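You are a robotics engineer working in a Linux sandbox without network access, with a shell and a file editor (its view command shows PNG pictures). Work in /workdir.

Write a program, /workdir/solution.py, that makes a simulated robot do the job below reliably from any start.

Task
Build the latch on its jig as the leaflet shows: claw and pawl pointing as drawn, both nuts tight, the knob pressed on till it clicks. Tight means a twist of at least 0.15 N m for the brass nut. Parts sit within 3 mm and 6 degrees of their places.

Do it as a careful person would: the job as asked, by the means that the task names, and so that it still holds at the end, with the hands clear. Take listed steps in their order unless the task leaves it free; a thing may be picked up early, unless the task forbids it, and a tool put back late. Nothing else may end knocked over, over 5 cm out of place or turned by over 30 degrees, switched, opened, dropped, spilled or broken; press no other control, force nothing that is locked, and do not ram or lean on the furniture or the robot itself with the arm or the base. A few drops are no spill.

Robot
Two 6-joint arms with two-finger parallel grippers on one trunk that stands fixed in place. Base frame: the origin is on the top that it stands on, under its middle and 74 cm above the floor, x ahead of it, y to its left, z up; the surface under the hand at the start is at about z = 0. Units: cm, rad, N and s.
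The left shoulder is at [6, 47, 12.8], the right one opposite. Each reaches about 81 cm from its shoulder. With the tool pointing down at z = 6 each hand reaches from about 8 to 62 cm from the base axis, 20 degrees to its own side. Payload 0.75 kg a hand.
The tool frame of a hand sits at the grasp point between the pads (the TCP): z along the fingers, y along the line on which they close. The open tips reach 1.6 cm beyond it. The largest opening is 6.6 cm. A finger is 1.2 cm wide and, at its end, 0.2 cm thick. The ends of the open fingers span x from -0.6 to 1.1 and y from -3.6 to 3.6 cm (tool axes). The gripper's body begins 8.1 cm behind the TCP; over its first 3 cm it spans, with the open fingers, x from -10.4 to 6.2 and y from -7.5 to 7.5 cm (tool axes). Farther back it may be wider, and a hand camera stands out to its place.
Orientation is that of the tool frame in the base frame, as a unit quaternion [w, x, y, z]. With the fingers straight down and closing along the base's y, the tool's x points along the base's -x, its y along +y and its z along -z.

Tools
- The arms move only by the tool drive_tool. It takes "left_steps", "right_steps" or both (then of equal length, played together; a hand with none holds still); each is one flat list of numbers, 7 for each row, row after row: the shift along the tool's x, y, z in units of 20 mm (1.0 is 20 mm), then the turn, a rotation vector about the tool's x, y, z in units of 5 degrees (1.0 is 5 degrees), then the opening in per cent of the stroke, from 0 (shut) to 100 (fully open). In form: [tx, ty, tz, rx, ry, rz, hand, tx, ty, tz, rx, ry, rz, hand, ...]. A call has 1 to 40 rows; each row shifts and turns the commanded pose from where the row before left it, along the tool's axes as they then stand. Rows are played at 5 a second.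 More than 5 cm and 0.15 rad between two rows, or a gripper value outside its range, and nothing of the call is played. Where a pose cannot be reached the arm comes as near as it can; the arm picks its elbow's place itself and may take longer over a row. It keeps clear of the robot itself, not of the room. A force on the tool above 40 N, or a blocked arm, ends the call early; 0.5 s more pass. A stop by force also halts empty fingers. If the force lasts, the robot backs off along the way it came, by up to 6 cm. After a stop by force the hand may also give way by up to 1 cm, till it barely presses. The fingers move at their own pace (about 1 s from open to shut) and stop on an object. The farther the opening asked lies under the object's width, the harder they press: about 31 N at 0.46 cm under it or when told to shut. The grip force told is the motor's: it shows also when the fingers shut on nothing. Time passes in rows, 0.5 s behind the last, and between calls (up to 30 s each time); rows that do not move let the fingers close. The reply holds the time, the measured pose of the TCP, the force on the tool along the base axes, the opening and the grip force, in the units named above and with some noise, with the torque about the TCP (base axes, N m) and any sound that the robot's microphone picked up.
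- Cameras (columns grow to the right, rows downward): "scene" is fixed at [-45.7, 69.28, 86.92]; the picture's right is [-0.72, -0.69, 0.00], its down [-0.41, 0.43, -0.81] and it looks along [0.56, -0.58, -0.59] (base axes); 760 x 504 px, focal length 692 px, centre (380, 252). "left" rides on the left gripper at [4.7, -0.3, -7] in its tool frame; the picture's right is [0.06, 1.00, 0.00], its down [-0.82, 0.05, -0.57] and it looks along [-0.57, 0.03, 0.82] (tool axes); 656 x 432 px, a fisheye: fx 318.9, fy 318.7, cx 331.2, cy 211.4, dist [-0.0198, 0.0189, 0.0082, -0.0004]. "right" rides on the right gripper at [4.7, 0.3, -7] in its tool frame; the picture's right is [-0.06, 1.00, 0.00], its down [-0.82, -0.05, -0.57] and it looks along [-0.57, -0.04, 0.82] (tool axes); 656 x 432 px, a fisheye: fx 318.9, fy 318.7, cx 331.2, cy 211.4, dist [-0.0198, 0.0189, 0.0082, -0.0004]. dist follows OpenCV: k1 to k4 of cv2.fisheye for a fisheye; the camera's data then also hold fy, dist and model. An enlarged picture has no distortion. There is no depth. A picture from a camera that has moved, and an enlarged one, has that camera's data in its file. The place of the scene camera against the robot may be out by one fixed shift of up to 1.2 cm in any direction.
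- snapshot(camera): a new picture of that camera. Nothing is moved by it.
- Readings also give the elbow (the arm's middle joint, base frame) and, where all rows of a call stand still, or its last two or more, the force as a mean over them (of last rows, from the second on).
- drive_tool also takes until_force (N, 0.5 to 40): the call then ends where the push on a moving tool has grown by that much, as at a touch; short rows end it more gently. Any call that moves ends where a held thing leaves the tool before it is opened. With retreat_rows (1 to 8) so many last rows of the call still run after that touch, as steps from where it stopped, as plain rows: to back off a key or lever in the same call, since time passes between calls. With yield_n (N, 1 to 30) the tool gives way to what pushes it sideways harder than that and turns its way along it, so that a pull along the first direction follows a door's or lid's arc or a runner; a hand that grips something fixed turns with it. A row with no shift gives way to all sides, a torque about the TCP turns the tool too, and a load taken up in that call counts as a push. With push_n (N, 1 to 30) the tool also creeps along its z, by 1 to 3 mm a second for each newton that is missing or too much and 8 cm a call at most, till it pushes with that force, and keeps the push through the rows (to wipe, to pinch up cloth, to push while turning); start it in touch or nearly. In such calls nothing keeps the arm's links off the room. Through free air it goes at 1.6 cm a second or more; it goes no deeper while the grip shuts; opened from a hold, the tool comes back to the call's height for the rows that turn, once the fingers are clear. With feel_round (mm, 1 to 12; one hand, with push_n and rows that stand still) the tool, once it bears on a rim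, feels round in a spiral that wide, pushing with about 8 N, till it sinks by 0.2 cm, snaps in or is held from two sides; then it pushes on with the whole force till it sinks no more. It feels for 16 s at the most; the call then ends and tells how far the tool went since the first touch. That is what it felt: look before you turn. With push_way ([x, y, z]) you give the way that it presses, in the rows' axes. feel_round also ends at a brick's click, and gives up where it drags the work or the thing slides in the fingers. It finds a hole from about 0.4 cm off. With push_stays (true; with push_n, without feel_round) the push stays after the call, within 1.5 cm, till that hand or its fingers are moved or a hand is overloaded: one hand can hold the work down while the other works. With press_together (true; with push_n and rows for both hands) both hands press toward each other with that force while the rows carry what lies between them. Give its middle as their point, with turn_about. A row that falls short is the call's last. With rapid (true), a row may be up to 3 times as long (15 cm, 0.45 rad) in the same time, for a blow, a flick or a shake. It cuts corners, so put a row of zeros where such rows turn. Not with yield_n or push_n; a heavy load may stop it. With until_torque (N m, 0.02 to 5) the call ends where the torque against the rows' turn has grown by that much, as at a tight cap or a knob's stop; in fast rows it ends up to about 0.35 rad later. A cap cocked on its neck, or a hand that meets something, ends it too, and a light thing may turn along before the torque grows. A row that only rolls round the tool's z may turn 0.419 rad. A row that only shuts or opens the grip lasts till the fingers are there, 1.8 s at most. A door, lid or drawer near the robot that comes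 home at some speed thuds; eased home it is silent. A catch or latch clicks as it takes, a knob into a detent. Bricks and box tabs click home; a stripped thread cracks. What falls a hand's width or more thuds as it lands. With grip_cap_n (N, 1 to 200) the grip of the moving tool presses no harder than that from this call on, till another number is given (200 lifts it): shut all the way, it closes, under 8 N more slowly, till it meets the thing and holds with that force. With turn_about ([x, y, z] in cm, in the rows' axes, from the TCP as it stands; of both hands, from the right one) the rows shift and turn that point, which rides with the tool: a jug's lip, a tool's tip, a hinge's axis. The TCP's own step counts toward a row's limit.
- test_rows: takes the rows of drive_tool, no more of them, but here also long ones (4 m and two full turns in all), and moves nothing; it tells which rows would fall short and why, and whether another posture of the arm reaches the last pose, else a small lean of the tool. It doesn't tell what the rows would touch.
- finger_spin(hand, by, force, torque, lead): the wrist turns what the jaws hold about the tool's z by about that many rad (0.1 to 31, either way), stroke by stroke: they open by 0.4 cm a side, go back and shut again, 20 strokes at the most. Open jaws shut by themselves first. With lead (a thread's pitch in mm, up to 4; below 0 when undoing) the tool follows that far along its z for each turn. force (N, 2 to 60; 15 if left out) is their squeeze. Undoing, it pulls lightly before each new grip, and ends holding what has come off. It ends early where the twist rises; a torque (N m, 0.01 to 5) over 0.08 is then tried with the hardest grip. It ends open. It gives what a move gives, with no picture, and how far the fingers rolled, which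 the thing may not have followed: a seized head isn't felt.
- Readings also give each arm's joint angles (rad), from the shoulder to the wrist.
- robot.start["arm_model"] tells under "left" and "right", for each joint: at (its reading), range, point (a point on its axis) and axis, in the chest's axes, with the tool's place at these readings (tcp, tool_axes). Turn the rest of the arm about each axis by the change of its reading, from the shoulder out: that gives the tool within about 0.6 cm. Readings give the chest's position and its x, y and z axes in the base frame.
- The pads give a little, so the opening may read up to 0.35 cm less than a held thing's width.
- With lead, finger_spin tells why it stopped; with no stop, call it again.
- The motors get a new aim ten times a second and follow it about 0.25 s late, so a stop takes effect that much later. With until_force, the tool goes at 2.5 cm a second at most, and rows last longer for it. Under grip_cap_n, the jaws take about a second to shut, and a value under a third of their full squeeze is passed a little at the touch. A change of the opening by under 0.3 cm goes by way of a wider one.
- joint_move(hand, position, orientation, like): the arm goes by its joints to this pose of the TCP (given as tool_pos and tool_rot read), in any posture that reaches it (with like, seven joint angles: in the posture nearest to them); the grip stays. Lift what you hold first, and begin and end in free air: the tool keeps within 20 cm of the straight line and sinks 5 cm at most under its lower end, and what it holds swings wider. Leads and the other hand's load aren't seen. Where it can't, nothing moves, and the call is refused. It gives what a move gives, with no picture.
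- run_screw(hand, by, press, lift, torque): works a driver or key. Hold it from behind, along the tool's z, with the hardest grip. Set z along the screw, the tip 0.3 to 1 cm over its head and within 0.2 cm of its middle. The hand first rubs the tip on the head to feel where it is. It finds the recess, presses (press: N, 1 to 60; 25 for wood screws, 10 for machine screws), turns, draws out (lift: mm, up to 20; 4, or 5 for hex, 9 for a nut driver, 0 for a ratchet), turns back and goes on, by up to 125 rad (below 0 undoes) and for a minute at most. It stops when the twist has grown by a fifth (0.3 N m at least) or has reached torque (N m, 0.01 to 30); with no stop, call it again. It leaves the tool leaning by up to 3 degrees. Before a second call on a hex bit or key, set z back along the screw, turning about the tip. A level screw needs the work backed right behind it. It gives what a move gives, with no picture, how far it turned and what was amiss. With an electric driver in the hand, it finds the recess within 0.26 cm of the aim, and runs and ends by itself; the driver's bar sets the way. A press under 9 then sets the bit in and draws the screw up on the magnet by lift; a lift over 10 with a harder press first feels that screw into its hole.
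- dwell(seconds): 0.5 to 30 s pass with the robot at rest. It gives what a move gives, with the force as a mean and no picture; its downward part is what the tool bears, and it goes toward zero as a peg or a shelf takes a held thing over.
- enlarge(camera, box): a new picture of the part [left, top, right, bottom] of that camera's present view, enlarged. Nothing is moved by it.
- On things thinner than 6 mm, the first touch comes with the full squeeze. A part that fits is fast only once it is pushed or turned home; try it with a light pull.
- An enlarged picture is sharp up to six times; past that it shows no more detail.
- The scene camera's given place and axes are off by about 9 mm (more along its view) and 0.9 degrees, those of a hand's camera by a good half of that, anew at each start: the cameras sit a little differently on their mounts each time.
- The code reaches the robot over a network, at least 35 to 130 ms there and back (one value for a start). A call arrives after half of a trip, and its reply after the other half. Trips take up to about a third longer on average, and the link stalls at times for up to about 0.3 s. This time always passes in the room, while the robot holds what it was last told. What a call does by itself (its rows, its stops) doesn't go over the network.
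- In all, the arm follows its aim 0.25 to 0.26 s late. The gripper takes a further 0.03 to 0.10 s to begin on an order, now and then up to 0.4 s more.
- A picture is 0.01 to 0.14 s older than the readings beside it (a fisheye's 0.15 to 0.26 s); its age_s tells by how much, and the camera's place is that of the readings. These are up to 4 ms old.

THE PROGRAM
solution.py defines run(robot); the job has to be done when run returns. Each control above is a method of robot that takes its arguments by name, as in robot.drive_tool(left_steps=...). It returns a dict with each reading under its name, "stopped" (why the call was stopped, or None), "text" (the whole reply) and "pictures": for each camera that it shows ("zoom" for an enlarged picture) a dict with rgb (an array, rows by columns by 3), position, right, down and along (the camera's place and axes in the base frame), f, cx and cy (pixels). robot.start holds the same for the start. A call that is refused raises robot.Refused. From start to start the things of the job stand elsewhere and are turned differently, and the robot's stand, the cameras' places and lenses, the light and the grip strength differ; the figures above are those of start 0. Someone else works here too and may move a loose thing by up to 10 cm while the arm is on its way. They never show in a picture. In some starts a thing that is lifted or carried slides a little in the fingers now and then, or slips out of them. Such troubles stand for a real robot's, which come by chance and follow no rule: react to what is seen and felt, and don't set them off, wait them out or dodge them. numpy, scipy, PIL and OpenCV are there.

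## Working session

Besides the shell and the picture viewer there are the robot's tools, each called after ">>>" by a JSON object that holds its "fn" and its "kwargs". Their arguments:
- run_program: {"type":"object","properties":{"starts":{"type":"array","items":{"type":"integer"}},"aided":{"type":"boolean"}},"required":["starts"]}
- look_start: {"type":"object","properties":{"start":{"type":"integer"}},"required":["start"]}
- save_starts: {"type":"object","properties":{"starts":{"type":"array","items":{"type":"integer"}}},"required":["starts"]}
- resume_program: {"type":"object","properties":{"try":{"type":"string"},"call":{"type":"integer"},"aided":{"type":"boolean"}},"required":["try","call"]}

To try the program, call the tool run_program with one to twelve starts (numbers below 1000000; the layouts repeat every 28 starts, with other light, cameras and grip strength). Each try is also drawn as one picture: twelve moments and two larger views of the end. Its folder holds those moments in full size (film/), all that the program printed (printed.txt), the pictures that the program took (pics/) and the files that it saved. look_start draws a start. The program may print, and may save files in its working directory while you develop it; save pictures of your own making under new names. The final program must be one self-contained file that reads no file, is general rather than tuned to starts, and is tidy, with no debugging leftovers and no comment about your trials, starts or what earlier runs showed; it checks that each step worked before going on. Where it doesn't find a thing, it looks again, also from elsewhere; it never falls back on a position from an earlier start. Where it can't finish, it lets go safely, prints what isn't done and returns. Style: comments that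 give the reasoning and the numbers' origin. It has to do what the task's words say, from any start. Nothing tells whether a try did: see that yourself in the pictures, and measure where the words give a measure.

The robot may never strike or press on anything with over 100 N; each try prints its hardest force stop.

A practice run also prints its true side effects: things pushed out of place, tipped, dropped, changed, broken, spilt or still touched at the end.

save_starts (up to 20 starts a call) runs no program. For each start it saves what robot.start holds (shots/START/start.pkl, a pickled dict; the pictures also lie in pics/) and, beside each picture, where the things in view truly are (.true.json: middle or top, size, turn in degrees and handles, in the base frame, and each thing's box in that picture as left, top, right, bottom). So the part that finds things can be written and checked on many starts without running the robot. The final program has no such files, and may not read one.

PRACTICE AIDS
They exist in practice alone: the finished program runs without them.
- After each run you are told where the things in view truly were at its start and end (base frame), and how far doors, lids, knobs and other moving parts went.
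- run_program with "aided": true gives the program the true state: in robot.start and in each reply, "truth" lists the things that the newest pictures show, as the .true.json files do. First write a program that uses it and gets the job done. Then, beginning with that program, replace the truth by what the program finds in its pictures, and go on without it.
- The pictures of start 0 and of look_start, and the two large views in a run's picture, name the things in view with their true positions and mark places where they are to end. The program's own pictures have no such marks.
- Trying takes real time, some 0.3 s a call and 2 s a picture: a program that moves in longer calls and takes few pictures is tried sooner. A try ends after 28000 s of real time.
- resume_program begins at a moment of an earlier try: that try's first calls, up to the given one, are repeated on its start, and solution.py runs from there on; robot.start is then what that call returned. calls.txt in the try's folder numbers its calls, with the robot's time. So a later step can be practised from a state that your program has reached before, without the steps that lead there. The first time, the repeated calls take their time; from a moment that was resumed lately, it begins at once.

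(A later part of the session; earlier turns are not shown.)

>>> {"fn": "run_program", "kwargs": {"starts": [236,237,238,239,240,241,242,243,244,245,246,247]}}

```text
start 236: the program ran to its end; ended at 962 s after 609 calls; force stops 0; side effects: none; picture: runs/039_start236/film.png
truly, at the start (base frame, cm): latch bracket middle [30.4, 14.6, 1.1], turned -170.0 degrees; pivot bolt middle [24.2, -35.0, 1.8], turned -175.0 degrees; pivot bolt middle [21.9, -20.5, 1.8], turned 95.0 degrees; forked claw middle [12.3, -30.0, 0.4], turned 16.0 degrees; latch pawl middle [25.2, -53.5, 1.0], turned 161.0 degrees; cover strap middle [31.9, -28.5, 1.4], turned -115.0 degrees; brass nut middle [36.3, 4.7, 0.8], turned 56.0 degrees; brass nut middle [12.8, -13.4, 0.8], turned -171.0 degrees; release knob middle [18.6, -26.5, 1.3], turned -65.0 degrees; bracket rest middle [21.8, 9.9, 0.6], turned -89.0 degrees; leaflet middle [57.4, -16.5, 13.3], turned -91.0 degrees; strap rest middle [31.9, -28.5, 0.6], turned -115.0 degrees
truly, at the end (base frame, cm): latch bracket middle [33.5, -11.9, 4.1], turned -90.0 degrees; pivot bolt middle [32.6, -8.9, 4.0], turned 146.0 degrees; pivot bolt middle [33.3, -15.7, 4.0], turned -95.0 degrees; forked claw middle [31.6, -15.5, 3.7], turned -91.0 degrees; latch pawl middle [33.9, -9.9, 4.3], turned -89.0 degrees; cover strap middle [32.9, -12.3, 4.3], turned 96.0 degrees; brass nut middle [33.3, -15.7, 5.3], turned 62.0 degrees; brass nut middle [32.6, -8.9, 5.3], turned 109.0 degrees; release knob middle [35.4, -7.1, 5.4], turned -66.0 degrees; strap rest middle [31.9, -28.5, 0.6], turned -115.0 degrees; leaflet middle [57.4, -16.5, 13.3], turned -91.0 degrees; bracket rest middle [21.8, 9.9, 0.6],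 turned -89.0 degrees

start 237: the program ran to its end; ended at 1286 s after 681 calls; force stops 0; side effects: none; picture: runs/039_start237/film.png
truly, at the start (base frame, cm): latch bracket middle [38.3, 36.1, 2.3], turned 141.0 degrees; pivot bolt middle [26.9, 10.8, 1.8], turned -156.0 degrees; pivot bolt middle [26.3, 4.9, 1.8], turned 58.0 degrees; forked claw middle [39.5, -27.4, 0.4], turned -78.0 degrees; latch pawl middle [25.7, -2.1, 1.0], turned -158.0 degrees; cover strap middle [30.7, -20.0, 1.4], turned -64.0 degrees; brass nut middle [16.8, -34.1, 0.8], turned 75.0 degrees; brass nut middle [41.0, 15.4, 0.8], turned -15.0 degrees; release knob middle [30.5, 19.6, 1.3], turned 177.0 degrees; strap rest middle [30.7, -20.0, 0.6], turned -64.0 degrees; bracket rest middle [35.8, 34.1, 0.6], turned -87.0 degrees; leaflet middle [61.0, 7.4, 13.3], turned -90.0 degrees
truly, at the end (base frame, cm): latch bracket middle [38.5, 3.0, 4.1], turned -91.0 degrees; pivot bolt middle [37.6, 6.1, 4.0], turned -152.0 degrees; pivot bolt middle [38.3, -0.7, 4.0], turned 25.0 degrees; forked claw middle [36.6, -0.6, 3.7], turned -89.0 degrees; latch pawl middle [38.9, 5.1, 4.3], turned -93.0 degrees; cover strap middle [37.9, 2.7, 4.3], turned -84.0 degrees; brass nut middle [38.3, -0.7, 5.3], turned -99.0 degrees; brass nut middle [37.6, 6.1, 5.3], turned -7.0 degrees; release knob middle [40.5, 7.8, 5.4], turned 87.0 degrees; bracket rest middle [35.8, 34.1, 0.6], turned -87.0 degrees; strap rest middle [30.7, -20.1, 0.6], turned -64.0 degrees

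start 238: the program ran to its end; ended at 1132 s after 684 calls; force stops 0; side effects: none; picture: runs/039_start238/film.png
truly, at the start (base frame, cm): latch bracket middle [18.7, 7.9, 1.5], turned -147.0 degrees; pivot bolt middle [41.6, 8.1, 1.8], turned 70.0 degrees; pivot bolt middle [30.0, 17.5, 1.8], turned -167.0 degrees; forked claw middle [20.4, 3.2, 0.4], turned 73.0 degrees; latch pawl middle [19.7, -32.2, 1.0], turned 141.0 degrees; cover strap middle [32.0, -12.4, 1.4], turned -70.0 degrees; brass nut middle [39.6, -14.7, 0.8], turned -90.0 degrees; brass nut middle [41.9, -35.3, 0.8], turned 131.0 degrees; release knob middle [7.3, -4.9, 1.3], turned -95.0 degrees; strap rest middle [32.0, -12.4, 0.6], turned -70.0 degrees; leaflet middle [57.4, 3.0, 13.3], turned -90.0 degrees; bracket rest middle [33.0, 30.0, 0.6], turned -90.0 degrees
truly, at the end (base frame, cm): latch bracket middle [33.4, 3.1, 4.1], turned -90.0 degrees; pivot bolt middle [33.3, -0.7, 4.0], turned 26.0 degrees; pivot bolt middle [32.6, 6.1, 4.0], turned -34.0 degrees; forked claw middle [31.6, -0.5, 3.7], turned -91.0 degrees; latch pawl middle [33.9, 5.1, 4.3], turned -89.0 degrees; cover strap middle [33.0, 2.7, 4.3], turned 96.0 degrees; brass nut middle [32.6, 6.1, 5.3], turned 9.0 degrees; brass nut middle [33.3, -0.7, 5.3], turned -96.0 degrees; release knob middle [35.4, 7.9, 5.4], turned 144.0 degrees; bracket rest middle [33.0, 30.0, 0.6], turned -90.0 degrees; strap rest middle [31.9, -12.5, 0.6], turned -70.0 degrees

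start 239: the program ran to its end; ended at 1132 s after 655 calls; force stops 0; side effects: none; picture: runs/039_start239/film.png
truly, at the start (base frame, cm): latch bracket middle [42.2, 28.4, 2.3], turned -102.0 degrees; pivot bolt middle [34.3, -19.7, 1.8], turned -55.0 degrees; pivot bolt middle [25.6, -10.1, 1.8], turned 158.0 degrees; forked claw middle [16.0, 0.3, 0.4], turned -75.0 degrees; latch pawl middle [24.0, -16.8, 1.0], turned -173.0 degrees; cover strap middle [32.1, -30.9, 1.4], turned -57.0 degrees; brass nut middle [4.9, 11.4, 0.8], turned 12.0 degrees; brass nut middle [10.2, -26.5, 0.8], turned -33.0 degrees; release knob middle [18.2, -26.9, 1.3], turned -164.0 degrees; bracket rest middle [44.1, 24.6, 0.6], turned -113.0 degrees; leaflet middle [55.1, -7.9, 13.3], turned -89.0 degrees; strap rest middle [32.1, -30.9, 0.6], turned -57.0 degrees
truly, at the end (base frame, cm): latch bracket middle [33.5, -2.0, 4.1], turned -90.0 degrees; pivot bolt middle [32.6, 1.1, 4.0], turned 146.0 degrees; pivot bolt middle [33.3, -5.7, 4.0], turned 27.0 degrees; forked claw middle [31.6, -5.5, 3.7], turned -92.0 degrees; latch pawl middle [33.9, 0.1, 4.3], turned -90.0 degrees; cover strap middle [33.0, -2.3, 4.3], turned 96.0 degrees; brass nut middle [32.6, 1.1, 5.3], turned -125.0 degrees; brass nut middle [33.3, -5.7, 5.3], turned 24.0 degrees; release knob middle [35.4, 2.9, 5.4], turned -16.0 degrees; strap rest middle [32.0, -31.0, 0.6], turned -57.0 degrees; bracket rest middle [44.1, 24.6, 0.6], turned -112.0 degrees; leaflet middle [55.1, -7.9, 13.3], turned -89.0 degrees

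start 240: the program ran to its end; ended at 1094 s after 652 calls; force stops 0; side effects: none; picture: runs/039_start240/film.png
truly, at the start (base frame, cm): latch bracket middle [31.2, 17.0, 1.1], turned 103.0 degrees; pivot bolt middle [41.6, -2.6, 1.8], turned 74.0 degrees; pivot bolt middle [17.3, -8.9, 1.8], turned 110.0 degrees; forked claw middle [21.2, -27.5, 0.4], turned 119.0 degrees; latch pawl middle [35.4, -10.9, 1.0], turned 45.0 degrees; cover strap middle [45.7, -25.0, 1.4], turned -87.0 degrees; brass nut middle [33.3, -18.3, 0.8], turned -80.0 degrees; brass nut middle [40.2, -31.6, 0.8], turned -48.0 degrees; release knob middle [21.1, -2.7, 1.3], turned -23.0 degrees; strap rest middle [45.7, -25.0, 0.6], turned -87.0 degrees; leaflet middle [56.7, 2.6, 13.3], turned -88.0 degrees; bracket rest middle [38.3, 20.7, 0.6], turned -78.0 degrees
truly, at the end (base frame, cm): latch bracket middle [33.5, 3.0, 4.1], turned -91.0 degrees; pivot bolt middle [33.3, -0.7, 4.0], turned 25.0 degrees; pivot bolt middle [32.6, 6.1, 4.0], turned 86.0 degrees; forked claw middle [31.6, -0.6, 3.7], turned -91.0 degrees; latch pawl middle [33.9, 5.1, 4.3], turned -92.0 degrees; cover strap middle [32.9, 2.7, 4.3], turned -84.0 degrees; brass nut middle [32.6, 6.1, 5.3], turned -121.0 degrees; brass nut middle [33.3, -0.7, 5.3], turned -152.0 degrees; release knob middle [35.5, 7.8, 5.4], turned 67.0 degrees; strap rest middle [45.6, -25.0, 0.6], turned -87.0 degrees; bracket rest middle [38.3, 20.7, 0.6], turned -78.0 degrees

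start 241: the program ran to its end; ended at 1014 s after 621 calls; force stops 0; side effects: none; picture: runs/039_start241/film.png
truly, at the start (base frame, cm): latch bracket middle [15.9, 25.5, 1.1], turned 113.0 degrees; pivot bolt middle [11.0, -6.7, 1.8], turned -78.0 degrees; pivot bolt middle [17.1, -8.9, 1.8], turned 75.0 degrees; forked claw middle [31.7, 17.8, 0.4], turned 145.0 degrees; latch pawl middle [5.8, -22.9, 1.0], turned -91.0 degrees; cover strap middle [28.9, -14.3, 1.4], turned -78.0 degrees; brass nut middle [37.4, -29.9, 0.8], turned -176.0 degrees; brass nut middle [22.1, 6.4, 0.8], turned 159.0 degrees; release knob middle [25.9, 13.6, 1.3], turned -3.0 degrees; strap rest middle [28.9, -14.3, 0.6], turned -78.0 degrees; leaflet middle [57.4, 1.5, 13.3], turned -89.0 degrees; bracket rest middle [33.0, 30.0, 0.6], turned -90.0 degrees
truly, at the end (base frame, cm): latch bracket middle [33.5, 3.0, 4.1], turned -91.0 degrees; pivot bolt middle [33.3, -0.7, 4.0], turned 145.0 degrees; pivot bolt middle [32.6, 6.1, 4.0], turned 86.0 degrees; forked claw middle [31.6, -0.5, 3.7], turned -90.0 degrees; latch pawl middle [33.9, 5.1, 4.3], turned -91.0 degrees; cover strap middle [32.9, 2.7, 4.3], turned 96.0 degrees; brass nut middle [33.3, -0.7, 5.3], turned -177.0 degrees; brass nut middle [32.6, 6.1, 5.3], turned 85.0 degrees; release knob middle [35.4, 7.9, 5.4], turned -109.0 degrees; bracket rest middle [33.0, 30.0, 0.6], turned -90.0 degrees; strap rest middle [29.0, -14.3, 0.6], turned -78.0 degrees

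start 242: the program ran to its end; ended at 1239 s after 714 calls; force stops 0; side effects: none; picture: runs/039_start242/film.png
truly, at the start (base frame, cm): latch bracket middle [17.6, 18.6, 1.1], turned -178.0 degrees; pivot bolt middle [22.1, 3.5, 1.8], turned 150.0 degrees; pivot bolt middle [43.6, 12.7, 1.8], turned 171.0 degrees; forked claw middle [50.2, -35.1, 0.4], turned 82.0 degrees; latch pawl middle [11.7, -14.6, 1.0], turned 13.0 degrees; cover strap middle [40.5, -17.1, 1.4], turned -52.0 degrees; brass nut middle [42.9, 0.9, 0.8], turned 57.0 degrees; brass nut middle [20.1, -22.3, 0.8], turned -99.0 degrees; release knob middle [25.5, -17.8, 1.3], turned 129.0 degrees; bracket rest middle [33.0, 25.0, 0.6], turned -90.0 degrees; strap rest middle [40.5, -17.1, 0.6], turned -52.0 degrees; leaflet middle [57.4, -2.0, 13.3], turned -90.0 degrees
truly, at the end (base frame, cm): latch bracket middle [33.4, -1.9, 4.1], turned -89.0 degrees; pivot bolt middle [32.6, 1.1, 4.0], turned 146.0 degrees; pivot bolt middle [33.3, -5.7, 4.0], turned 145.0 degrees; forked claw middle [31.6, -5.5, 3.7], turned -92.0 degrees; latch pawl middle [33.9, 0.1, 4.3], turned -90.0 degrees; cover strap middle [32.9, -2.3, 4.3], turned 96.0 degrees; brass nut middle [33.3, -5.7, 5.3], turned -2.0 degrees; brass nut middle [32.6, 1.1, 5.3], turned -128.0 degrees; release knob middle [35.4, 2.9, 5.4], turned 133.0 degrees; bracket rest middle [33.0, 25.0, 0.6], turned -90.0 degrees; strap rest middle [40.4, -17.2, 0.6], turned -52.0 degrees

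start 243: the program ran to its end; ended at 1252 s after 737 calls; force stops 0; side effects: none; picture: runs/039_start243/film.png
truly, at the start (base frame, cm): latch bracket middle [23.9, 24.5, 1.6], turned -4.0 degrees; pivot bolt middle [41.9, -11.0, 1.8], turned -107.0 degrees; pivot bolt middle [13.8, 2.1, 1.8], turned 82.0 degrees; forked claw middle [20.9, 3.3, 0.4], turned 176.0 degrees; latch pawl middle [22.9, -10.0, 1.0], turned 81.0 degrees; cover strap middle [37.6, -27.5, 1.4], turned -72.0 degrees; brass nut middle [41.8, -20.2, 0.8], turned 164.0 degrees; brass nut middle [24.8, 9.2, 0.8], turned 150.0 degrees; release knob middle [19.0, -29.0, 1.3], turned -105.0 degrees; strap rest middle [37.6, -27.5, 0.6], turned -72.0 degrees; bracket rest middle [33.2, 21.1, 0.6], turned -117.0 degrees; leaflet middle [56.6, 6.1, 13.3], turned -92.0 degrees
truly, at the end (base frame, cm): latch bracket middle [33.4, 3.0, 4.1], turned -90.0 degrees; pivot bolt middle [32.6, 6.1, 4.0], turned 146.0 degrees; forked claw middle [31.6, -0.5, 3.7], turned -90.0 degrees; latch pawl middle [33.9, 5.1, 4.3], turned -90.0 degrees; cover strap middle [32.9, 2.7, 4.3], turned 95.0 degrees; brass nut middle [33.3, -0.7, 5.3], turned -23.0 degrees; brass nut middle [32.6, 6.1, 5.3], turned 61.0 degrees; release knob middle [35.4, 7.9, 5.4], turned 60.0 degrees; strap rest middle [37.6, -27.5, 0.6], turned -72.0 degrees; bracket rest middle [33.2, 21.1, 0.6], turned -117.0 degrees

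start 244: the program ran to its end; ended at 1358 s after 956 calls; force stops 0; side effects: none; picture: runs/039_start244/film.png
truly, at the start (base frame, cm): latch bracket middle [16.9, -1.7, 1.8], turned -23.0 degrees; pivot bolt middle [28.9, -24.8, 1.8], turned 164.0 degrees; pivot bolt middle [34.7, 1.9, 1.8], turned -73.0 degrees; forked claw middle [36.3, -13.3, 0.4], turned 131.0 degrees; latch pawl middle [46.7, -42.1, 1.0], turned -134.0 degrees; cover strap middle [33.8, -32.2, 1.4], turned -95.0 degrees; brass nut middle [17.6, -31.8, 0.8], turned 31.0 degrees; brass nut middle [17.1, -17.8, 0.8], turned -101.0 degrees; release knob middle [5.5, -15.4, 1.3], turned 89.0 degrees; strap rest middle [33.8, -32.2, 0.6], turned -95.0 degrees; leaflet middle [51.2, -11.6, 13.3], turned -89.0 degrees
truly, at the end (base frame, cm): latch bracket middle [28.4, -11.9, 4.1], turned -90.0 degrees; pivot bolt middle [27.6, -8.9, 4.0], turned 86.0 degrees; pivot bolt middle [28.3, -15.7, 4.0], turned 87.0 degrees; forked claw middle [26.6, -15.5, 3.7], turned -90.0 degrees; latch pawl middle [28.9, -9.9, 4.3], turned -91.0 degrees; cover strap middle [27.9, -12.3, 4.3], turned -84.0 degrees; brass nut middle [28.3, -15.7, 5.3], turned -38.0 degrees; brass nut middle [27.6, -8.9, 5.3], turned 0.0 degrees; release knob middle [30.4, -7.1, 5.4], turned -151.0 degrees; strap rest middle [33.7, -32.2, 0.6], turned -95.0 degrees; leaflet middle [51.2, -11.6, 13.3], turned -89.0 degrees

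start 245: the program ran to its end; ended at 968 s after 564 calls; force stops 0; side effects: none; picture: runs/039_start245/film.png
truly, at the start (base frame, cm): latch bracket middle [31.0, 11.3, 1.7], turned -112.0 degrees; pivot bolt middle [48.5, 15.7, 1.8], turned 159.0 degrees; pivot bolt middle [11.7, 0.7, 1.8], turned 119.0 degrees; forked claw middle [36.6, -26.2, 0.4], turned 96.0 degrees; latch pawl middle [19.7, -31.1, 1.0], turned -142.0 degrees; cover strap middle [38.4, -39.6, 1.4], turned -73.0 degrees; brass nut middle [11.5, -13.4, 0.8], turned -66.0 degrees; brass nut middle [27.2, -38.9, 0.8], turned 144.0 degrees; release knob middle [32.2, -36.6, 1.3], turned -33.0 degrees; strap rest middle [38.4, -39.6, 0.6], turned -73.0 degrees; leaflet middle [53.3, -13.9, 13.3], turned -92.0 degrees
truly, at the end (base frame, cm): latch bracket middle [33.5, -12.0, 4.1], turned -90.0 degrees; pivot bolt middle [33.3, -15.7, 4.0], turned 145.0 degrees; pivot bolt middle [32.6, -8.9, 4.0], turned 146.0 degrees; forked claw middle [31.6, -15.6, 3.7], turned -88.0 degrees; latch pawl middle [33.9, -9.8, 4.3], turned -88.0 degrees; cover strap middle [32.9, -12.3, 4.3], turned -84.0 degrees; brass nut middle [32.6, -8.9, 5.3], turned -142.0 degrees; brass nut middle [33.3, -15.7, 5.3], turned 55.0 degrees; release knob middle [35.3, -7.0, 5.4], turned 177.0 degrees; strap rest middle [38.3, -39.6, 0.6], turned -73.0 degrees; leaflet middle [53.3, -13.9, 13.3], turned -92.0 degrees

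start 246: the program ran to its end; ended at 1167 s after 716 calls; force stops 0; side effects: none; picture: runs/039_start246/film.png
truly, at the start (base frame, cm): latch bracket middle [36.6, 23.9, 1.7], turned 35.0 degrees; pivot bolt middle [24.0, 15.1, 1.8], turned -162.0 degrees; pivot bolt middle [45.9, 10.8, 1.8], turned -172.0 degrees; forked claw middle [50.1, -21.6, 0.4], turned -9.0 degrees; latch pawl middle [36.7, -9.9, 1.0], turned -77.0 degrees; cover strap middle [34.4, -23.9, 1.4], turned -62.0 degrees; brass nut middle [22.6, 3.4, 0.8], turned -53.0 degrees; brass nut middle [13.2, -7.4, 0.8], turned -112.0 degrees; release knob middle [49.2, -27.5, 1.3], turned -94.0 degrees; bracket rest middle [40.0, 30.1, 0.6], turned -115.0 degrees; strap rest middle [34.4, -23.9, 0.6], turned -62.0 degrees; leaflet middle [60.3, 5.3, 13.3], turned -86.0 degrees
truly, at the end (base frame, cm): latch bracket middle [38.5, 8.1, 4.1], turned -90.0 degrees; pivot bolt middle [37.6, 11.1, 4.0], turned -154.0 degrees; pivot bolt middle [38.3, 4.3, 4.0], turned 85.0 degrees; forked claw middle [36.6, 4.5, 3.7], turned -92.0 degrees; latch pawl middle [38.9, 10.1, 4.3], turned -90.0 degrees; cover strap middle [37.9, 7.7, 4.3], turned 96.0 degrees; brass nut middle [37.6, 11.1, 5.3], turned 180.0 degrees; brass nut middle [38.3, 4.3, 5.3], turned -180.0 degrees; release knob middle [40.4, 12.9, 5.4], turned -154.0 degrees; bracket rest middle [40.0, 30.1, 0.6], turned -115.0 degrees; strap rest middle [34.4, -23.9, 0.6], turned -62.0 degrees

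start 247: the program ran to its end; ended at 1395 s after 818 calls; force stops 0; side effects: none; picture: runs/039_start247/film.png
truly, at the start (base frame, cm): latch bracket middle [28.2, 25.9, 2.1], turned -133.0 degrees; pivot bolt middle [21.6, -16.0, 1.8], turned -20.0 degrees; pivot bolt middle [24.9, 6.3, 1.8], turned 50.0 degrees; forked claw middle [39.3, -21.4, 0.4], turned -140.0 degrees; latch pawl middle [28.3, -19.9, 1.0], turned 110.0 degrees; cover strap middle [37.5, -37.3, 1.4], turned -115.0 degrees; brass nut middle [31.7, 7.5, 0.8], turned 142.0 degrees; brass nut middle [27.7, -10.5, 0.8], turned 124.0 degrees; release knob middle [15.4, -22.5, 1.3], turned 10.0 degrees; bracket rest middle [27.2, 22.3, 0.6], turned -117.0 degrees; leaflet middle [56.9, -7.2, 13.3], turned -91.0 degrees; strap rest middle [37.5, -37.3, 0.6], turned -115.0 degrees
truly, at the end (base frame, cm): latch bracket middle [38.4, -6.9, 4.1], turned -89.0 degrees; pivot bolt middle [37.6, -3.9, 4.0], turned -94.0 degrees; pivot bolt middle [38.3, -10.7, 4.0], turned 25.0 degrees; forked claw middle [36.6, -10.6, 3.7], turned -88.0 degrees; latch pawl middle [38.9, -4.9, 4.3], turned -90.0 degrees; cover strap middle [37.9, -7.3, 4.3], turned 96.0 degrees; brass nut middle [38.3, -10.7, 5.3], turned -66.0 degrees; brass nut middle [37.6, -3.9, 5.3], turned 157.0 degrees; release knob middle [40.4, -2.1, 5.4], turned 40.0 degrees; strap rest middle [37.3, -37.3, 0.6], turned -115.0 degrees; bracket rest middle [27.1, 22.3, 0.6], turned -118.0 degrees
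```

```bash
cd /workdir; cp solution.py old/final_039.py; rm -rf old/src_039; cp -r src old/src_039; cat runs/039_start2*/printed.txt | head -30; ls runs/039_start243/film
```

```text
00_0s.png
01_40s.png
02_95s.png
03_147s.png
04_207s.png
05_293s.png
06_408s.png
07_577s.png
08_816s.png
09_954s.png
10_1116s.png
11_1252s.png
```

View /workdir/runs/039_start243/film.png

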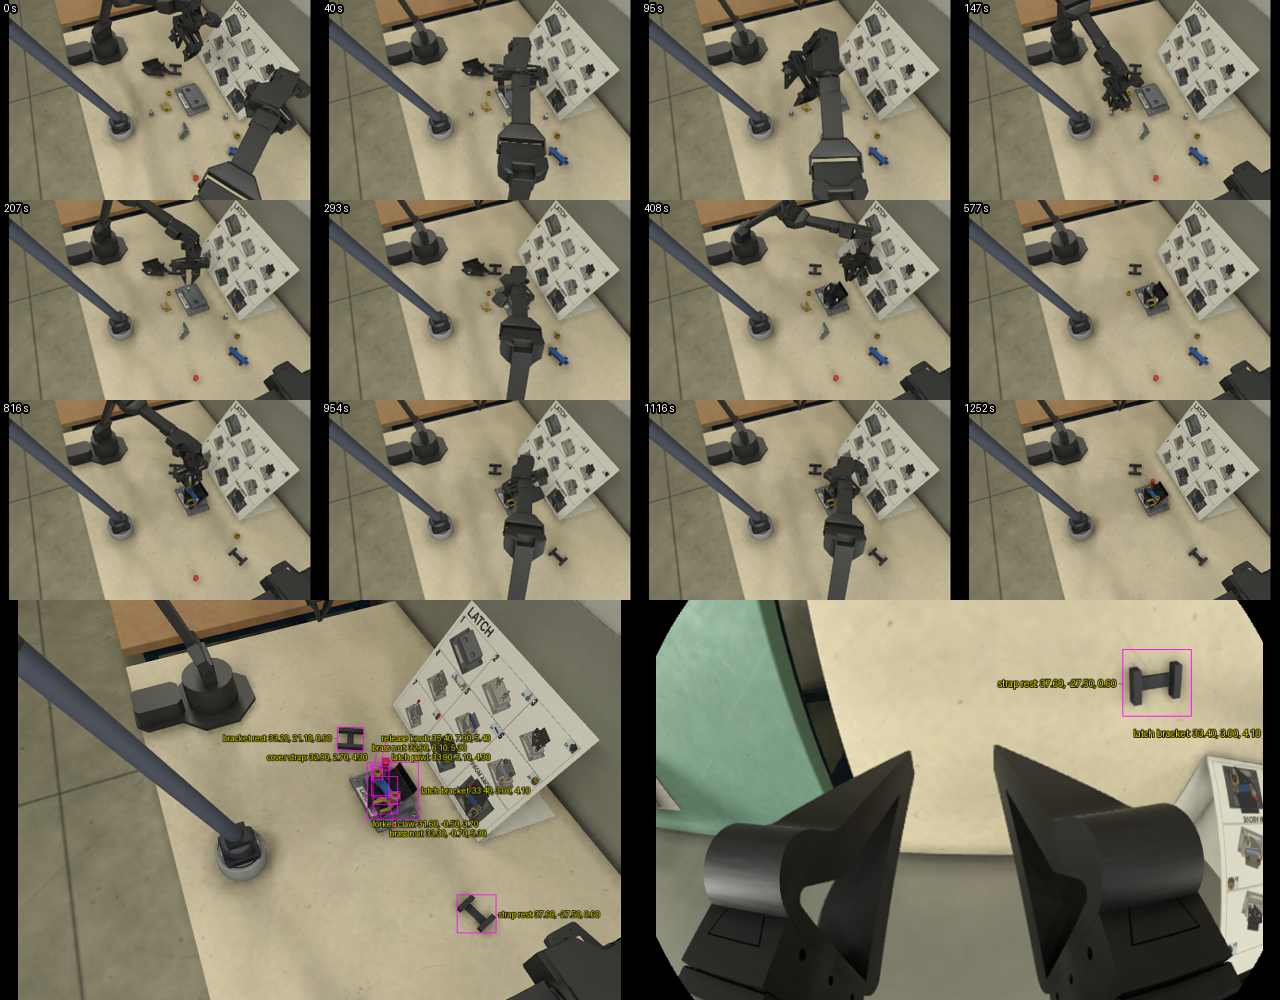

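```bash
cd /workdir; cat dev/drop.py; for s in 227 231; do echo == $s; grep -n -i "drop\|RECOVER" runs/037_start$s/log.txt | head -12; done; ls runs/037_start227/pics | head -5; ls runs/037_start227/pics | wc -l
```

```text
# ---- dev: let parts go on their way, and keep the pictures of held parts
import re
START = int((re.findall(r'start(\d+)', os.getcwd()) or [0])[-1])
RNG = np.random.default_rng(START + 7)
ALL = ['bolt', 'bracket', 'pawl', 'claw', 'strap', 'nut', 'knob']
DROPS = [ALL[(START * 3 + i) % 7] for i in range(3)]
DEV['limit'] = 3200
_insert = Builder.insert
def insert(self, step, plan):
    if step.kind in DROPS:
        DROPS.remove(step.kind)
        arm = plan.arm
        path = self.route(arm, arm.joints_for(raised(plan.goal, step.entry + 14) @ inv(arm.load.local), slack=0.09))
        k = int(RNG.uniform(0.1, 0.9) * len(path))
        arm.follow(path[:k])
        say('DROP', step.kind, 'from', arm.load.middle())
        arm.grip = 60.0
        arm.follow(path[k:k + 1], rest=1)
        arm.set_opening(0)
    return _insert(self, step, plan)
Builder.insert = insert
== 227
236:  414 DROP pawl from [ 330.98 -169.88   97.48]
237:  416 RECOVER Missing('the pawl is lost from sight')
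250:  596 RECOVER Trouble('the pawl is not to be found')
264:  775 RECOVER Trouble('the pawl is not to be found')
278:  954 RECOVER Trouble('the pawl is not to be found')
291: 1140 RECOVER Trouble('the pawl is not to be found')
305: 1342 RECOVER Trouble('the pawl is not to be found')
319: 1549 RECOVER Trouble('the pawl is not to be found')
331: 1755 RECOVER Trouble('the pawl is not to be found')
347: 1975 RECOVER Trouble('the pawl is not to be found')
== 231
48:  132 DROP bolt from [ 456.86 -105.02   84.85]
49:  135 RECOVER Missing('the bolt is lost from sight')
217:  383 DROP bracket from [364.57 -53.81 105.55]
218:  386 RECOVER Missing('the bracket is lost from sight')
290:  569 DROP pawl from [403.15 -95.96 105.02]
291:  572 RECOVER Missing('the pawl is lost from sight')
304:  746 RECOVER Trouble('the pawl is not to be found')
315:  945 RECOVER Trouble('the pawl is not to be found')
326: 1141 RECOVER Trouble('the pawl is not to be found')
341: 1346 RECOVER Trouble('the pawl is not to be found')
354: 1569 RECOVER Trouble('the pawl is not to be found')
366: 1773 RECOVER Trouble('the pawl is not to be found')
000_left.json
000_left.png
000_right.json
000_right.png
000_scene.json
570
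```

```bash
cd /workdir; sed -n 236,250p runs/037_start227/log.txt | cut -c1-150; sed -n 290,304p runs/037_start231/log.txt | cut -c1-150
```

```text
  414 DROP pawl from [ 330.98 -169.88   97.48]
  416 RECOVER Missing('the pawl is lost from sight')
  423   v44 r jig ok sup 0.76 shown 0.61 sur 1 [ 0.4 -1.1  0.9] [-0.09 -0.06 -0.13] post 0.75 
  436   v45 l jig ok sup 0.92 shown 0.24 sur 0 [-0.51  0.65 -0.36] [ 0.11  0.02 -0.1 ] post 0.89 
  447   v46 r jig ok sup 0.83 shown 0.14 sur 2 [-1.84  0.01 -0.41] [-0.01  0.11  0.12] post 0.81 
  452   v47 r jig ok sup 0.81 shown 0.68 sur 1 [ 0.98  1.04 -0.37] [ 0.16 -0.06 -0.05] post 0.79 
  487   v48 l jig ok sup 0.93 shown 0.58 sur 1 [ 1.52 -1.17  0.81] [-0.17 -0.1   0.13] post 0.92 
  499   v49 r jig ok sup 0.83 shown 0.47 sur 1 [-0.04 -0.22  0.41] [ 0.07 -0.   -0.14] post 0.83 
  511   v50 l jig ok sup 0.90 shown 0.57 sur 2 [-1.38  1.29 -0.31] [ 0.14  0.06 -0.1 ] post 0.89 
  530   v51 r jig ok sup 0.85 shown 0.65 sur 0 [-0.3  -0.27  0.07] [ 0.05  0.07 -0.12] post 0.84 
  539   v52 l jig ok sup 0.88 shown 0.69 sur 0 [-0.14 -0.68 -0.73] [ 0.06  0.01 -0.03] post 0.88 
  566   v53 l jig ok sup 0.87 shown 0.62 sur 0 [-0.19  0.39 -0.29] [ 0.09  0.   -0.06] post 0.87 
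  570   v54 l jig ok sup 0.92 shown 0.70 sur 0 [ 1.01 -0.86 -0.13] [-0.05 -0.02  0.05] post 0.88 
  580   v55 r jig NO sup 0.94 shown 0.11 sur 1 [0.76 0.86 0.66] [ 0.13 -0.13 -0.  ]  
  596 RECOVER Trouble('the pawl is not to be found')
  569 DROP pawl from [403.15 -95.96 105.02]
  572 RECOVER Missing('the pawl is lost from sight')
  578   v60 r jig ok sup 0.88 shown 0.47 sur 1 [-0.32 -0.92 -0.23] [-0.12  0.05  0.09] post 0.90 
  592   v61 l jig NO sup 0.77 shown 0.11 sur 1 [-0.57  0.81 -0.48] [0.1  0.09 0.01]  
  608   v62 r jig ok sup 0.96 shown 0.16 sur 0 [-0.11 -0.14 -0.06] [ 0.03  0.01 -0.06] post 0.96 
  624   v63 l jig ok sup 0.90 shown 0.60 sur 0 [-0.02  0.95 -0.5 ] [0.11 0.06 0.09] post 0.90 
  629   v64 l jig NO sup 0.90 shown 0.12 sur 1 [ 1.25 -0.11  0.58] [-0.03 -0.14  0.04]  
  634   v65 l jig ok sup 0.80 shown 0.14 sur 2 [-2.34  1.73 -1.58] [ 0.18  0.09 -0.14] post 0.79 
  647   v66 r jig ok sup 0.94 shown 0.26 sur 1 [-0.54 -0.76 -0.92] [-0.06  0.11 -0.04] post 0.92 
  681   v67 r jig ok sup 0.95 shown 0.62 sur 0 [ 0.03  0.49 -0.21] [-0.06 -0.06  0.07] post 0.94 
  690   v68 l jig ok sup 0.97 shown 0.29 sur 1 [ 0.95 -0.42  0.43] [-0.1  -0.05  0.11] post 0.97 
  694   v69 l jig ok sup 0.90 shown 0.70 sur 0 [ 1.17 -0.83 -1.14] [0.07 0.03 0.05] post 0.87 
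  705   v70 r jig ok sup 0.84 shown 0.26 sur 0 [-0.26 -0.27  0.63] [-0.02  0.01  0.01] post 0.84 
  737   v71 l jig ok sup 0.91 shown 0.71 sur 1 [-1.05 -2.22 -1.56] [ 0.05  0.1  -0.13] post 0.87 
  746 RECOVER Trouble('the pawl is not to be found')
```

```bash
cd /workdir; python3 - <<'E'
import cv2, numpy as np
ims=[cv2.imread(p) for p in ['runs/037_start227/v044.jpg','runs/037_start227/v048.jpg','runs/037_start231/v060.jpg','runs/037_start231/v063.jpg']]
print([i.shape for i in ims])
ims=[cv2.resize(i,(640,640)) for i in ims]
cv2.imwrite('view/lost.jpg', np.vstack([np.hstack(ims[:2]),np.hstack(ims[2:])]))
E
```

```text
[(656, 656, 3), (656, 656, 3), (656, 656, 3), (656, 656, 3)]
```

View /workdir/view/lost.jpg

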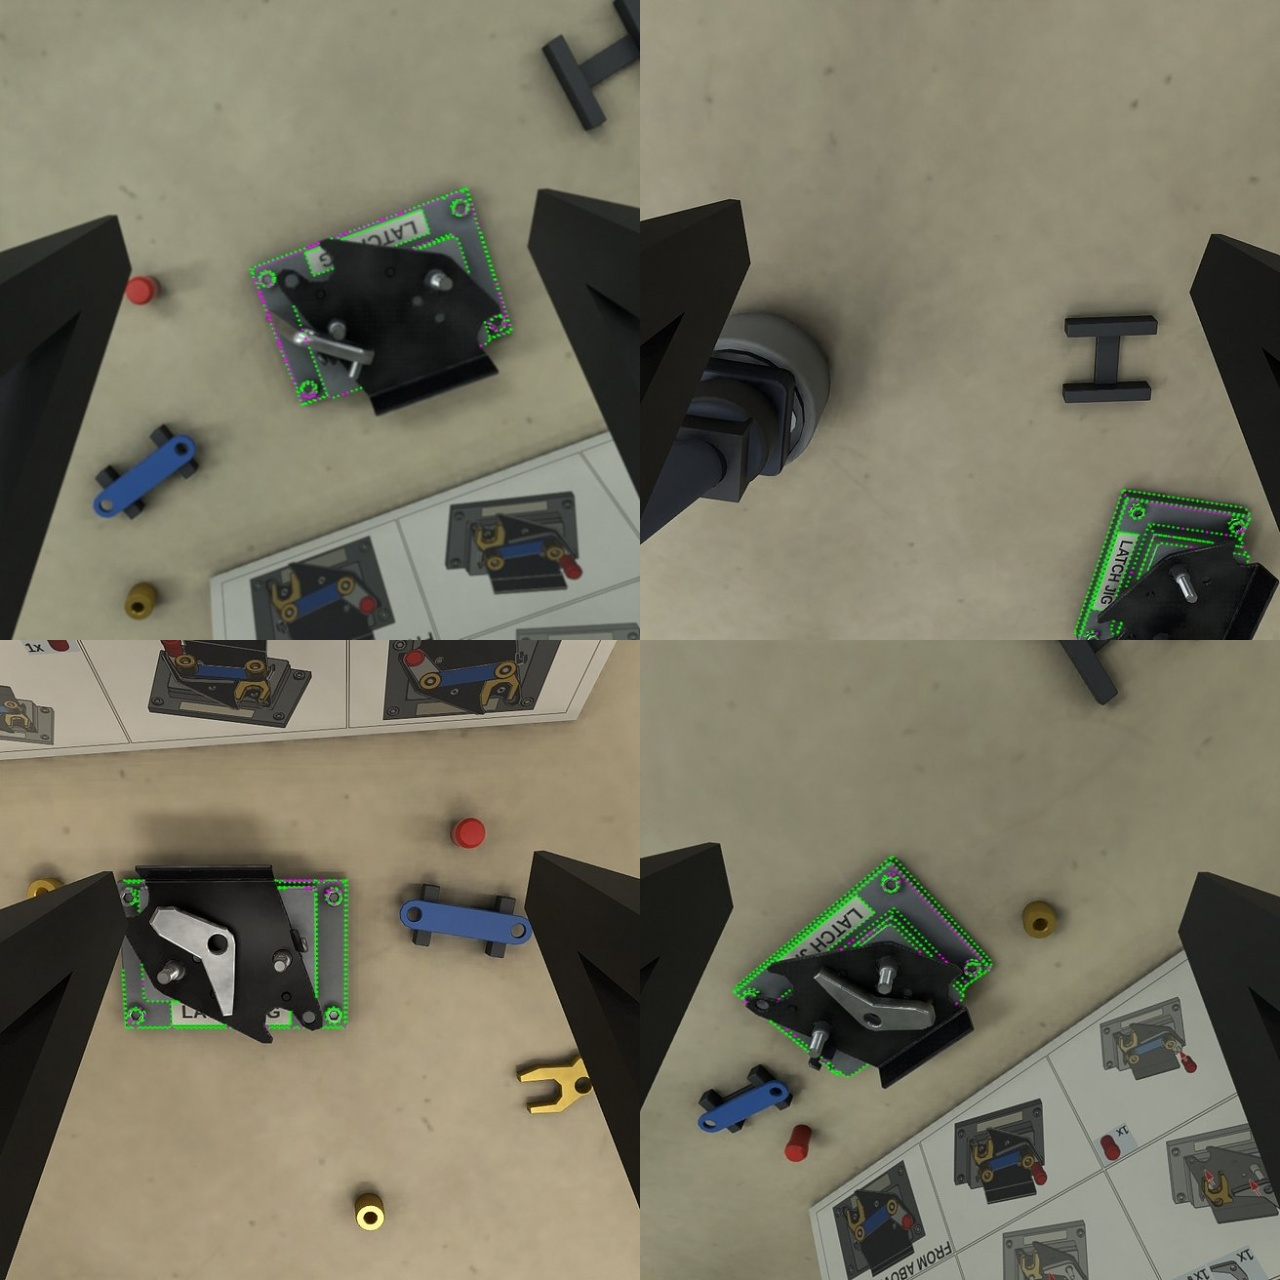

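```bash
cd /workdir; for f in runs/0[2-3]*_start*/log.txt; do if ! grep -q "DROP" $f; then grep -H -B4 "RECOVER Missing" $f | grep -v "^--" | cut -c1-190 | sed 's/runs\///; s/\/log.txt//' | head -6; fi; done | head -120
```

```text
021_start0-  756 tighten [-0.12  0.1   0.32] [ 2.   2.5 -3.6] 1.10
021_start0-  757 tighten [0.08 0.07 0.06] [-1.7 -1.7  0. ] 1.18
021_start0-  758 tighten [-0.11  0.1   0.17] [-1.3 -0.1 -1.7] 1.20
021_start0-  760   ! call 452 drive_tool stopped in row 4 (right hand): the held thing left the tool; the commanded pose is now the measured one | right joints allow a turn abou
021_start0:  760 RECOVER Missing('the nut is lost from sight')
021_start0- 1771 creep 8 [ 1.35 -0.14  0.05]
021_start1-  881 grip nut 19.00 20.50 [ 1.01  0.08 -1.5  -0.    0.01  0.  ]
021_start1-  881 before release [ -0.37  -1.12   6.68   0.38  -0.04 100.94]
021_start1-  881 ROLL -2.75 2.55 0.32
021_start1-  883   ! call 533 drive_tool stopped in row 3 (left hand): the torque grew by the amount asked; the commanded pose is now the measured one | left joints allow a turn
021_start1:  883 RECOVER Missing('the nut is lost from sight')
021_start1- 1097   v97 r jig ok sup 0.94 shown 0.53 sur 1 [1.21 1.59 1.65] [ 0.2  -0.24  0.09] post 0.93 
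021_start14-  991 refound 1.84
021_start14-  996 creep 28 [-0.44 -1.31  2.11]
021_start14-  997 creep 20 [-0.59 -1.04  0.78]
021_start14-  997   v89 l nut NO sup 0.63 shown 1.00 sur 0 [-1.14 -0.64  0.06] [0.04 0.06 0.09]  | true [-307.8   53.7  -53.6] yaw -0 tilt 180
021_start14:  997 RECOVER Missing('the nut is lost from sight')
021_start14- 1028 creep 8 [ 0.02 -1.19  0.39]
021_start2-  839 stroke 74.96 0.00 [ 0.03 -0.1  -0.03] [ 2.6 -2.5  2.4] 19.90
021_start2-  845 creep 0 [-0.57  0.52 -0.95]
021_start2-  846 RECOVER Trouble('the left nut does not get tight')
021_start2-  858   v80 l nut NO sup 0.54 shown 0.98 sur 1 [-5.11 -1.37 -0.28] [0.01 0.08 0.02]  | true [-86.  -25.1 -51.9] yaw 0 tilt 90
021_start2:  858 RECOVER Missing('the nut is lost from sight')
021_start2-  863   v81 l jig ok sup 0.86 shown 0.43 sur 1 [0.42 0.89 0.2 ] [ 0.11 -0.05  0.1 ] post 0.88 
021_start5-  549 INSPECT strap [ 0.75 -1.02] [ 0.58 -0.05] 0.65 0.57
021_start5-  549 CHECKPOINT strap call 331 wall 1290 cpu 115 rss 214 MB
021_start5-  549 PLAN left nut left 0.57 0.00 0.12
021_start5-  568   v70 l nut NO sup 0.13 shown 0.94 sur 21 [-15.98 -23.95   0.21] [-0.03 -0.01 -0.01]  | true [ 52.9 -21.    0. ] yaw -0 tilt 0
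021_start5:  568 RECOVER Missing('the nut is lost from sight')
021_start5-  863 creep 0 [-0.61  0.76 -2.07]
021_start6-  881 INSPECT right nut [-0.23 -0.56] [0.54] 0.63 0.00
021_start6-  881 CHECKPOINT right nut call 579 wall 2051 cpu 146 rss 212 MB
021_start6-  881 PLAN knob right 0.49 0.00 0.03
021_start6-  904   v83 r knob NO sup 0.14 shown 0.56 sur 28 [-12.37 -31.33   0.22] [-0.06 -0.   -0.02]  | true [62.7 70.4  0. ] yaw 0 tilt 0
021_start6:  904 RECOVER Missing('the knob is lost from sight')
021_start9-  338 creep 8 [0.36 0.51 0.7 ]
021_start9-  339 creep 4 [ 0.37  0.26 -0.18]
021_start9-  342 grip bracket 2.30 2.40 [-0.14 -0.73  0.42 -0.01 -0.    0.  ]
021_start9-  345   ! call 246 drive_tool stopped in row 10 (left hand): the held thing left the tool; the commanded pose is now the measured one | left joints allow a turn about
021_start9:  345 RECOVER Missing('the bracket is lost from sight')
021_start9-  853 creep 0 [ 0.3   1.02 -0.44]
024_start11-  240 INSPECT left bolt [-0.16  0.16] [-0.53] 0.66 2.53
024_start11-  240 CHECKPOINT left bolt call 128 wall 389 cpu 62 rss 206 MB
024_start11-  240 PLAN right bolt left 1.51 0.44 0.10
024_start11-  257   v25 l bolt NO sup 0.13 shown 0.71 sur 13 [-14.2   18.62  -0.08] [-0.02  0.07 -0.22]  | true [19.8 88.8 -0.5] yaw -0 tilt 0
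024_start11:  257 RECOVER Missing('the bolt is lost from sight')
024_start13-  698 creep 8 [-0.67  0.59  0.38]
024_start13-  699 creep 4 [-0.22  0.16 -0.13]
024_start13-  702 grip strap 18.10 19.00 [-0.7   0.63 -0.73  0.    0.    0.  ]
024_start13-  704   ! call 370 drive_tool stopped in row 10 (right hand): the held thing left the tool; the commanded pose is now the measured one | right joints allow a turn ab
024_start13:  704 RECOVER Missing('the strap is lost from sight')
024_start20-  128 grip claw 25.40 23.70 [ 0.53  1.3  -0.18 -0.   -0.    0.  ]
024_start20-  131   v16 r claw ok sup 0.90 shown 0.74 sur 1 [ 0.1  -0.44 -0.3 ] [-0.03 -0.13 -1.03] post 0.90 | true [ 1.5 -3.2 -0. ] yaw -1 tilt 0
024_start20-  131 load claw 25.30 [-0.36 -0.24  0.01] [-0.42 -0.11  0.93]
024_start20-  135   ! call 50 drive_tool stopped in row 8 (right hand): the held thing left the tool; the commanded pose is now the measured one | right joints allow a turn abou
024_start20:  135 RECOVER Missing('the claw is lost from sight')
024_start20-  788 INSPECT pawl [-0.28 -0.74] [-0.69] 0.26 -0.04
024_start3-  956 INSPECT right nut [ 0.07 -0.23] [-0.14] 0.22 0.00
024_start3-  956 CHECKPOINT right nut call 663 wall 1583 cpu 195 rss 206 MB
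024_start3-  956 PLAN knob right 0.45 0.00 0.28
024_start3-  970   v83 r knob NO sup 0.12 shown 0.62 sur 24 [29.82 -7.61  0.2 ] [ 0.   -0.04  0.01]  | true [-49.6  69.3   0. ] yaw -0 tilt 0
024_start3:  970 RECOVER Missing('the knob is lost from sight')
025_start35-  744 INSPECT left nut [0.35 0.05] [0.34] 0.65 0.00
025_start35-  744 CHECKPOINT left nut call 435 wall 953 cpu 118 rss 201 MB
025_start35-  754 RELAY right nut left 0.78 0.11 [205.   0.   0.] 0.02 0.00
025_start35-  772   v79 l nut NO sup 0.12 shown 0.34 sur 20 [22.15 18.27  0.07] [ 0.04 -0.05  0.  ]  | true [ 64.5 -18.1   0. ] yaw 0 tilt 0
025_start35:  772 RECOVER Missing('the nut is lost from sight')
025_start48-  103 creep 13 [-0.77  0.    0.83]
025_start48-  105 creep 8 [-1.25  0.69  0.5 ]
025_start48-  106 creep 4 [-0.61  0.29 -0.28]
025_start48-  108 grip claw 25.60 23.70 [ 0.93  0.53 -0.21 -0.    0.    0.01]
025_start48:  111 RECOVER Missing('the claw is lost from sight')
025_start48-  131   v17 r jig ok sup 0.80 shown 0.19 sur 1 [-0.25  0.58  0.04] [ 0.01 -0.08 -0.15] post 0.79 
025_start50- 1090 push 17 [ 2.9 -1.3 24.9] False
025_start50- 1091   ! call 700 drive_tool stopped in row 3 (right hand): the force on the tool passed its limit at 41 N (the readings are from after the stop); the commanded pos
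025_start50- 1091 RECOVER Stopped('stopped in row 3 (right hand): the force on the tool passed its limit at 41 N (the readings are from after the stop); the commanded pose is no
025_start50- 1104   ! call 704 drive_tool stopped in row 34 (right hand): the held thing left the tool; the commanded pose is now the measured one | right joints allow a turn ab
025_start50: 1104 RECOVER Missing('the knob is lost from sight')
032_start203-  253 INSPECT right bolt [-0.03  0.18] [-0.33] 0.41 0.49
032_start203-  253 CHECKPOINT right bolt call 124 wall 373 cpu 54 rss 206 MB
032_start203-  265 RELAY bracket left 1.72 0.00 [175.26  46.55   0.  ] 0.84 0.00
032_start203-  272   v33 l bracket NO sup 0.27 shown 0.76 sur 12 [  2.57 -17.26  10.22] [-11.51   2.55 -10.81]  
032_start203:  272 RECOVER Missing('the bracket is lost from sight')
032_start205-  363   v44 l bracket rest ok sup 0.90 shown 1.00 sur 0 [ 0.02 -0.1   0.41] [ 0.04  0.02 -0.02] post 0.89 
032_start205-  363 CHECKPOINT bracket call 223 wall 601 cpu 98 rss 212 MB
032_start205-  363 PLAN pawl right 1.49 0.11 0.38
032_start205-  379   v45 r pawl NO sup 0.10 shown 0.71 sur 5 [-13.28   0.04  -0.01] [ 0.    0.   -4.88]  
032_start205:  379 RECOVER Missing('the pawl is lost from sight')
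032_start206-  254 grip bracket 2.50 2.40 [-0.47  0.47  0.85 -0.    0.   -0.  ]
032_start206-  257   v33 r bracket ok sup 0.90 shown 0.72 sur 3 [-0.02  1.03  0.85] [ 1.83 -1.5   1.51] post 0.88 
032_start206-  257 load bracket 2.50 [-0.49 -1.13 -0.42] [ 2.5  -0.55 -1.13]
032_start206-  266   ! call 150 drive_tool stopped in row 15 (right hand): the held thing left the tool; the commanded pose is now the measured one | right joints allow a turn a
032_start206:  266 RECOVER Missing('the bracket is lost from sight')
032_start207-  243 INSPECT left bolt [-0.35  0.36] [-0.65] 0.48 -0.90
032_start207-  243 CHECKPOINT left bolt call 141 wall 430 cpu 69 rss 207 MB
032_start207-  243 PLAN right bolt left 1.47 0.44 0.09
032_start207-  261   v28 l bolt NO sup 0.26 shown 0.17 sur 29 [-16.55 -30.72   0.16] [-0.04 -0.01 -2.3 ]  
032_start207:  261 RECOVER Missing('the bolt is lost from sight')
032_start208-  420 INSPECT bracket [-0.52 -0.26] [-0.05  0.14] 0.58 -0.70
032_start208-  420 CHECKPOINT bracket call 238 wall 791 cpu 133 rss 212 MB
032_start208-  420 PLAN pawl right 0.65 0.00 0.05
032_start208-  429   v49 r pawl NO sup 0.10 shown 0.97 sur 10 [ -9.93 -17.46   0.01] [-0.02  0.   -1.41]  
032_start208:  429 RECOVER Missing('the pawl is lost from sight')
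032_start210-  661 creep 8 [ 0.5  -0.2  -0.53]
032_start210-  662 creep 4 [0.75 1.06 0.31]
032_start210-  664 grip strap 17.80 19.00 [0.35 0.47 1.39 0.   0.   0.  ]
032_start210-  666   ! call 328 drive_tool stopped in row 8 (right hand): the held thing left the tool; the commanded pose is now the measured one | right joints allow a turn ab
032_start210:  666 RECOVER Missing('the strap is lost from sight')
035_start215-  457 INSPECT bracket [ 0.17 -0.44] [-0.76 -0.03] 0.67 0.36
035_start215-  457 CHECKPOINT bracket call 337 wall 896 cpu 146 rss 220 MB
035_start215-  457 PLAN pawl right 1.38 0.44 0.23
035_start215-  480   v53 r pawl NO sup 0.12 shown 0.80 sur 8 [ 3.51 12.74  0.17] [  0.03   0.   -16.92]  
035_start215:  480 RECOVER Missing('the pawl is lost from sight')
035_start222-  376 grip bracket 2.40 2.40 [-0.75  0.72  0.57  0.   -0.   -0.  ]
035_start222-  379   v41 l bracket ok sup 0.89 shown 0.82 sur 1 [ 0.13 -0.72  0.71] [-0.2  -0.28 -0.07] post 0.88 
035_start222-  379 load bracket 2.40 [-0.22  0.93 -0.34] [-0.27  0.13  0.19]
035_start222-  384   ! call 359 drive_tool stopped in row 10 (left hand): the held thing left the tool; the commanded pose is now the measured one | left joints allow a turn abo
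035_start222:  384 RECOVER Missing('the bracket is lost from sight')
```

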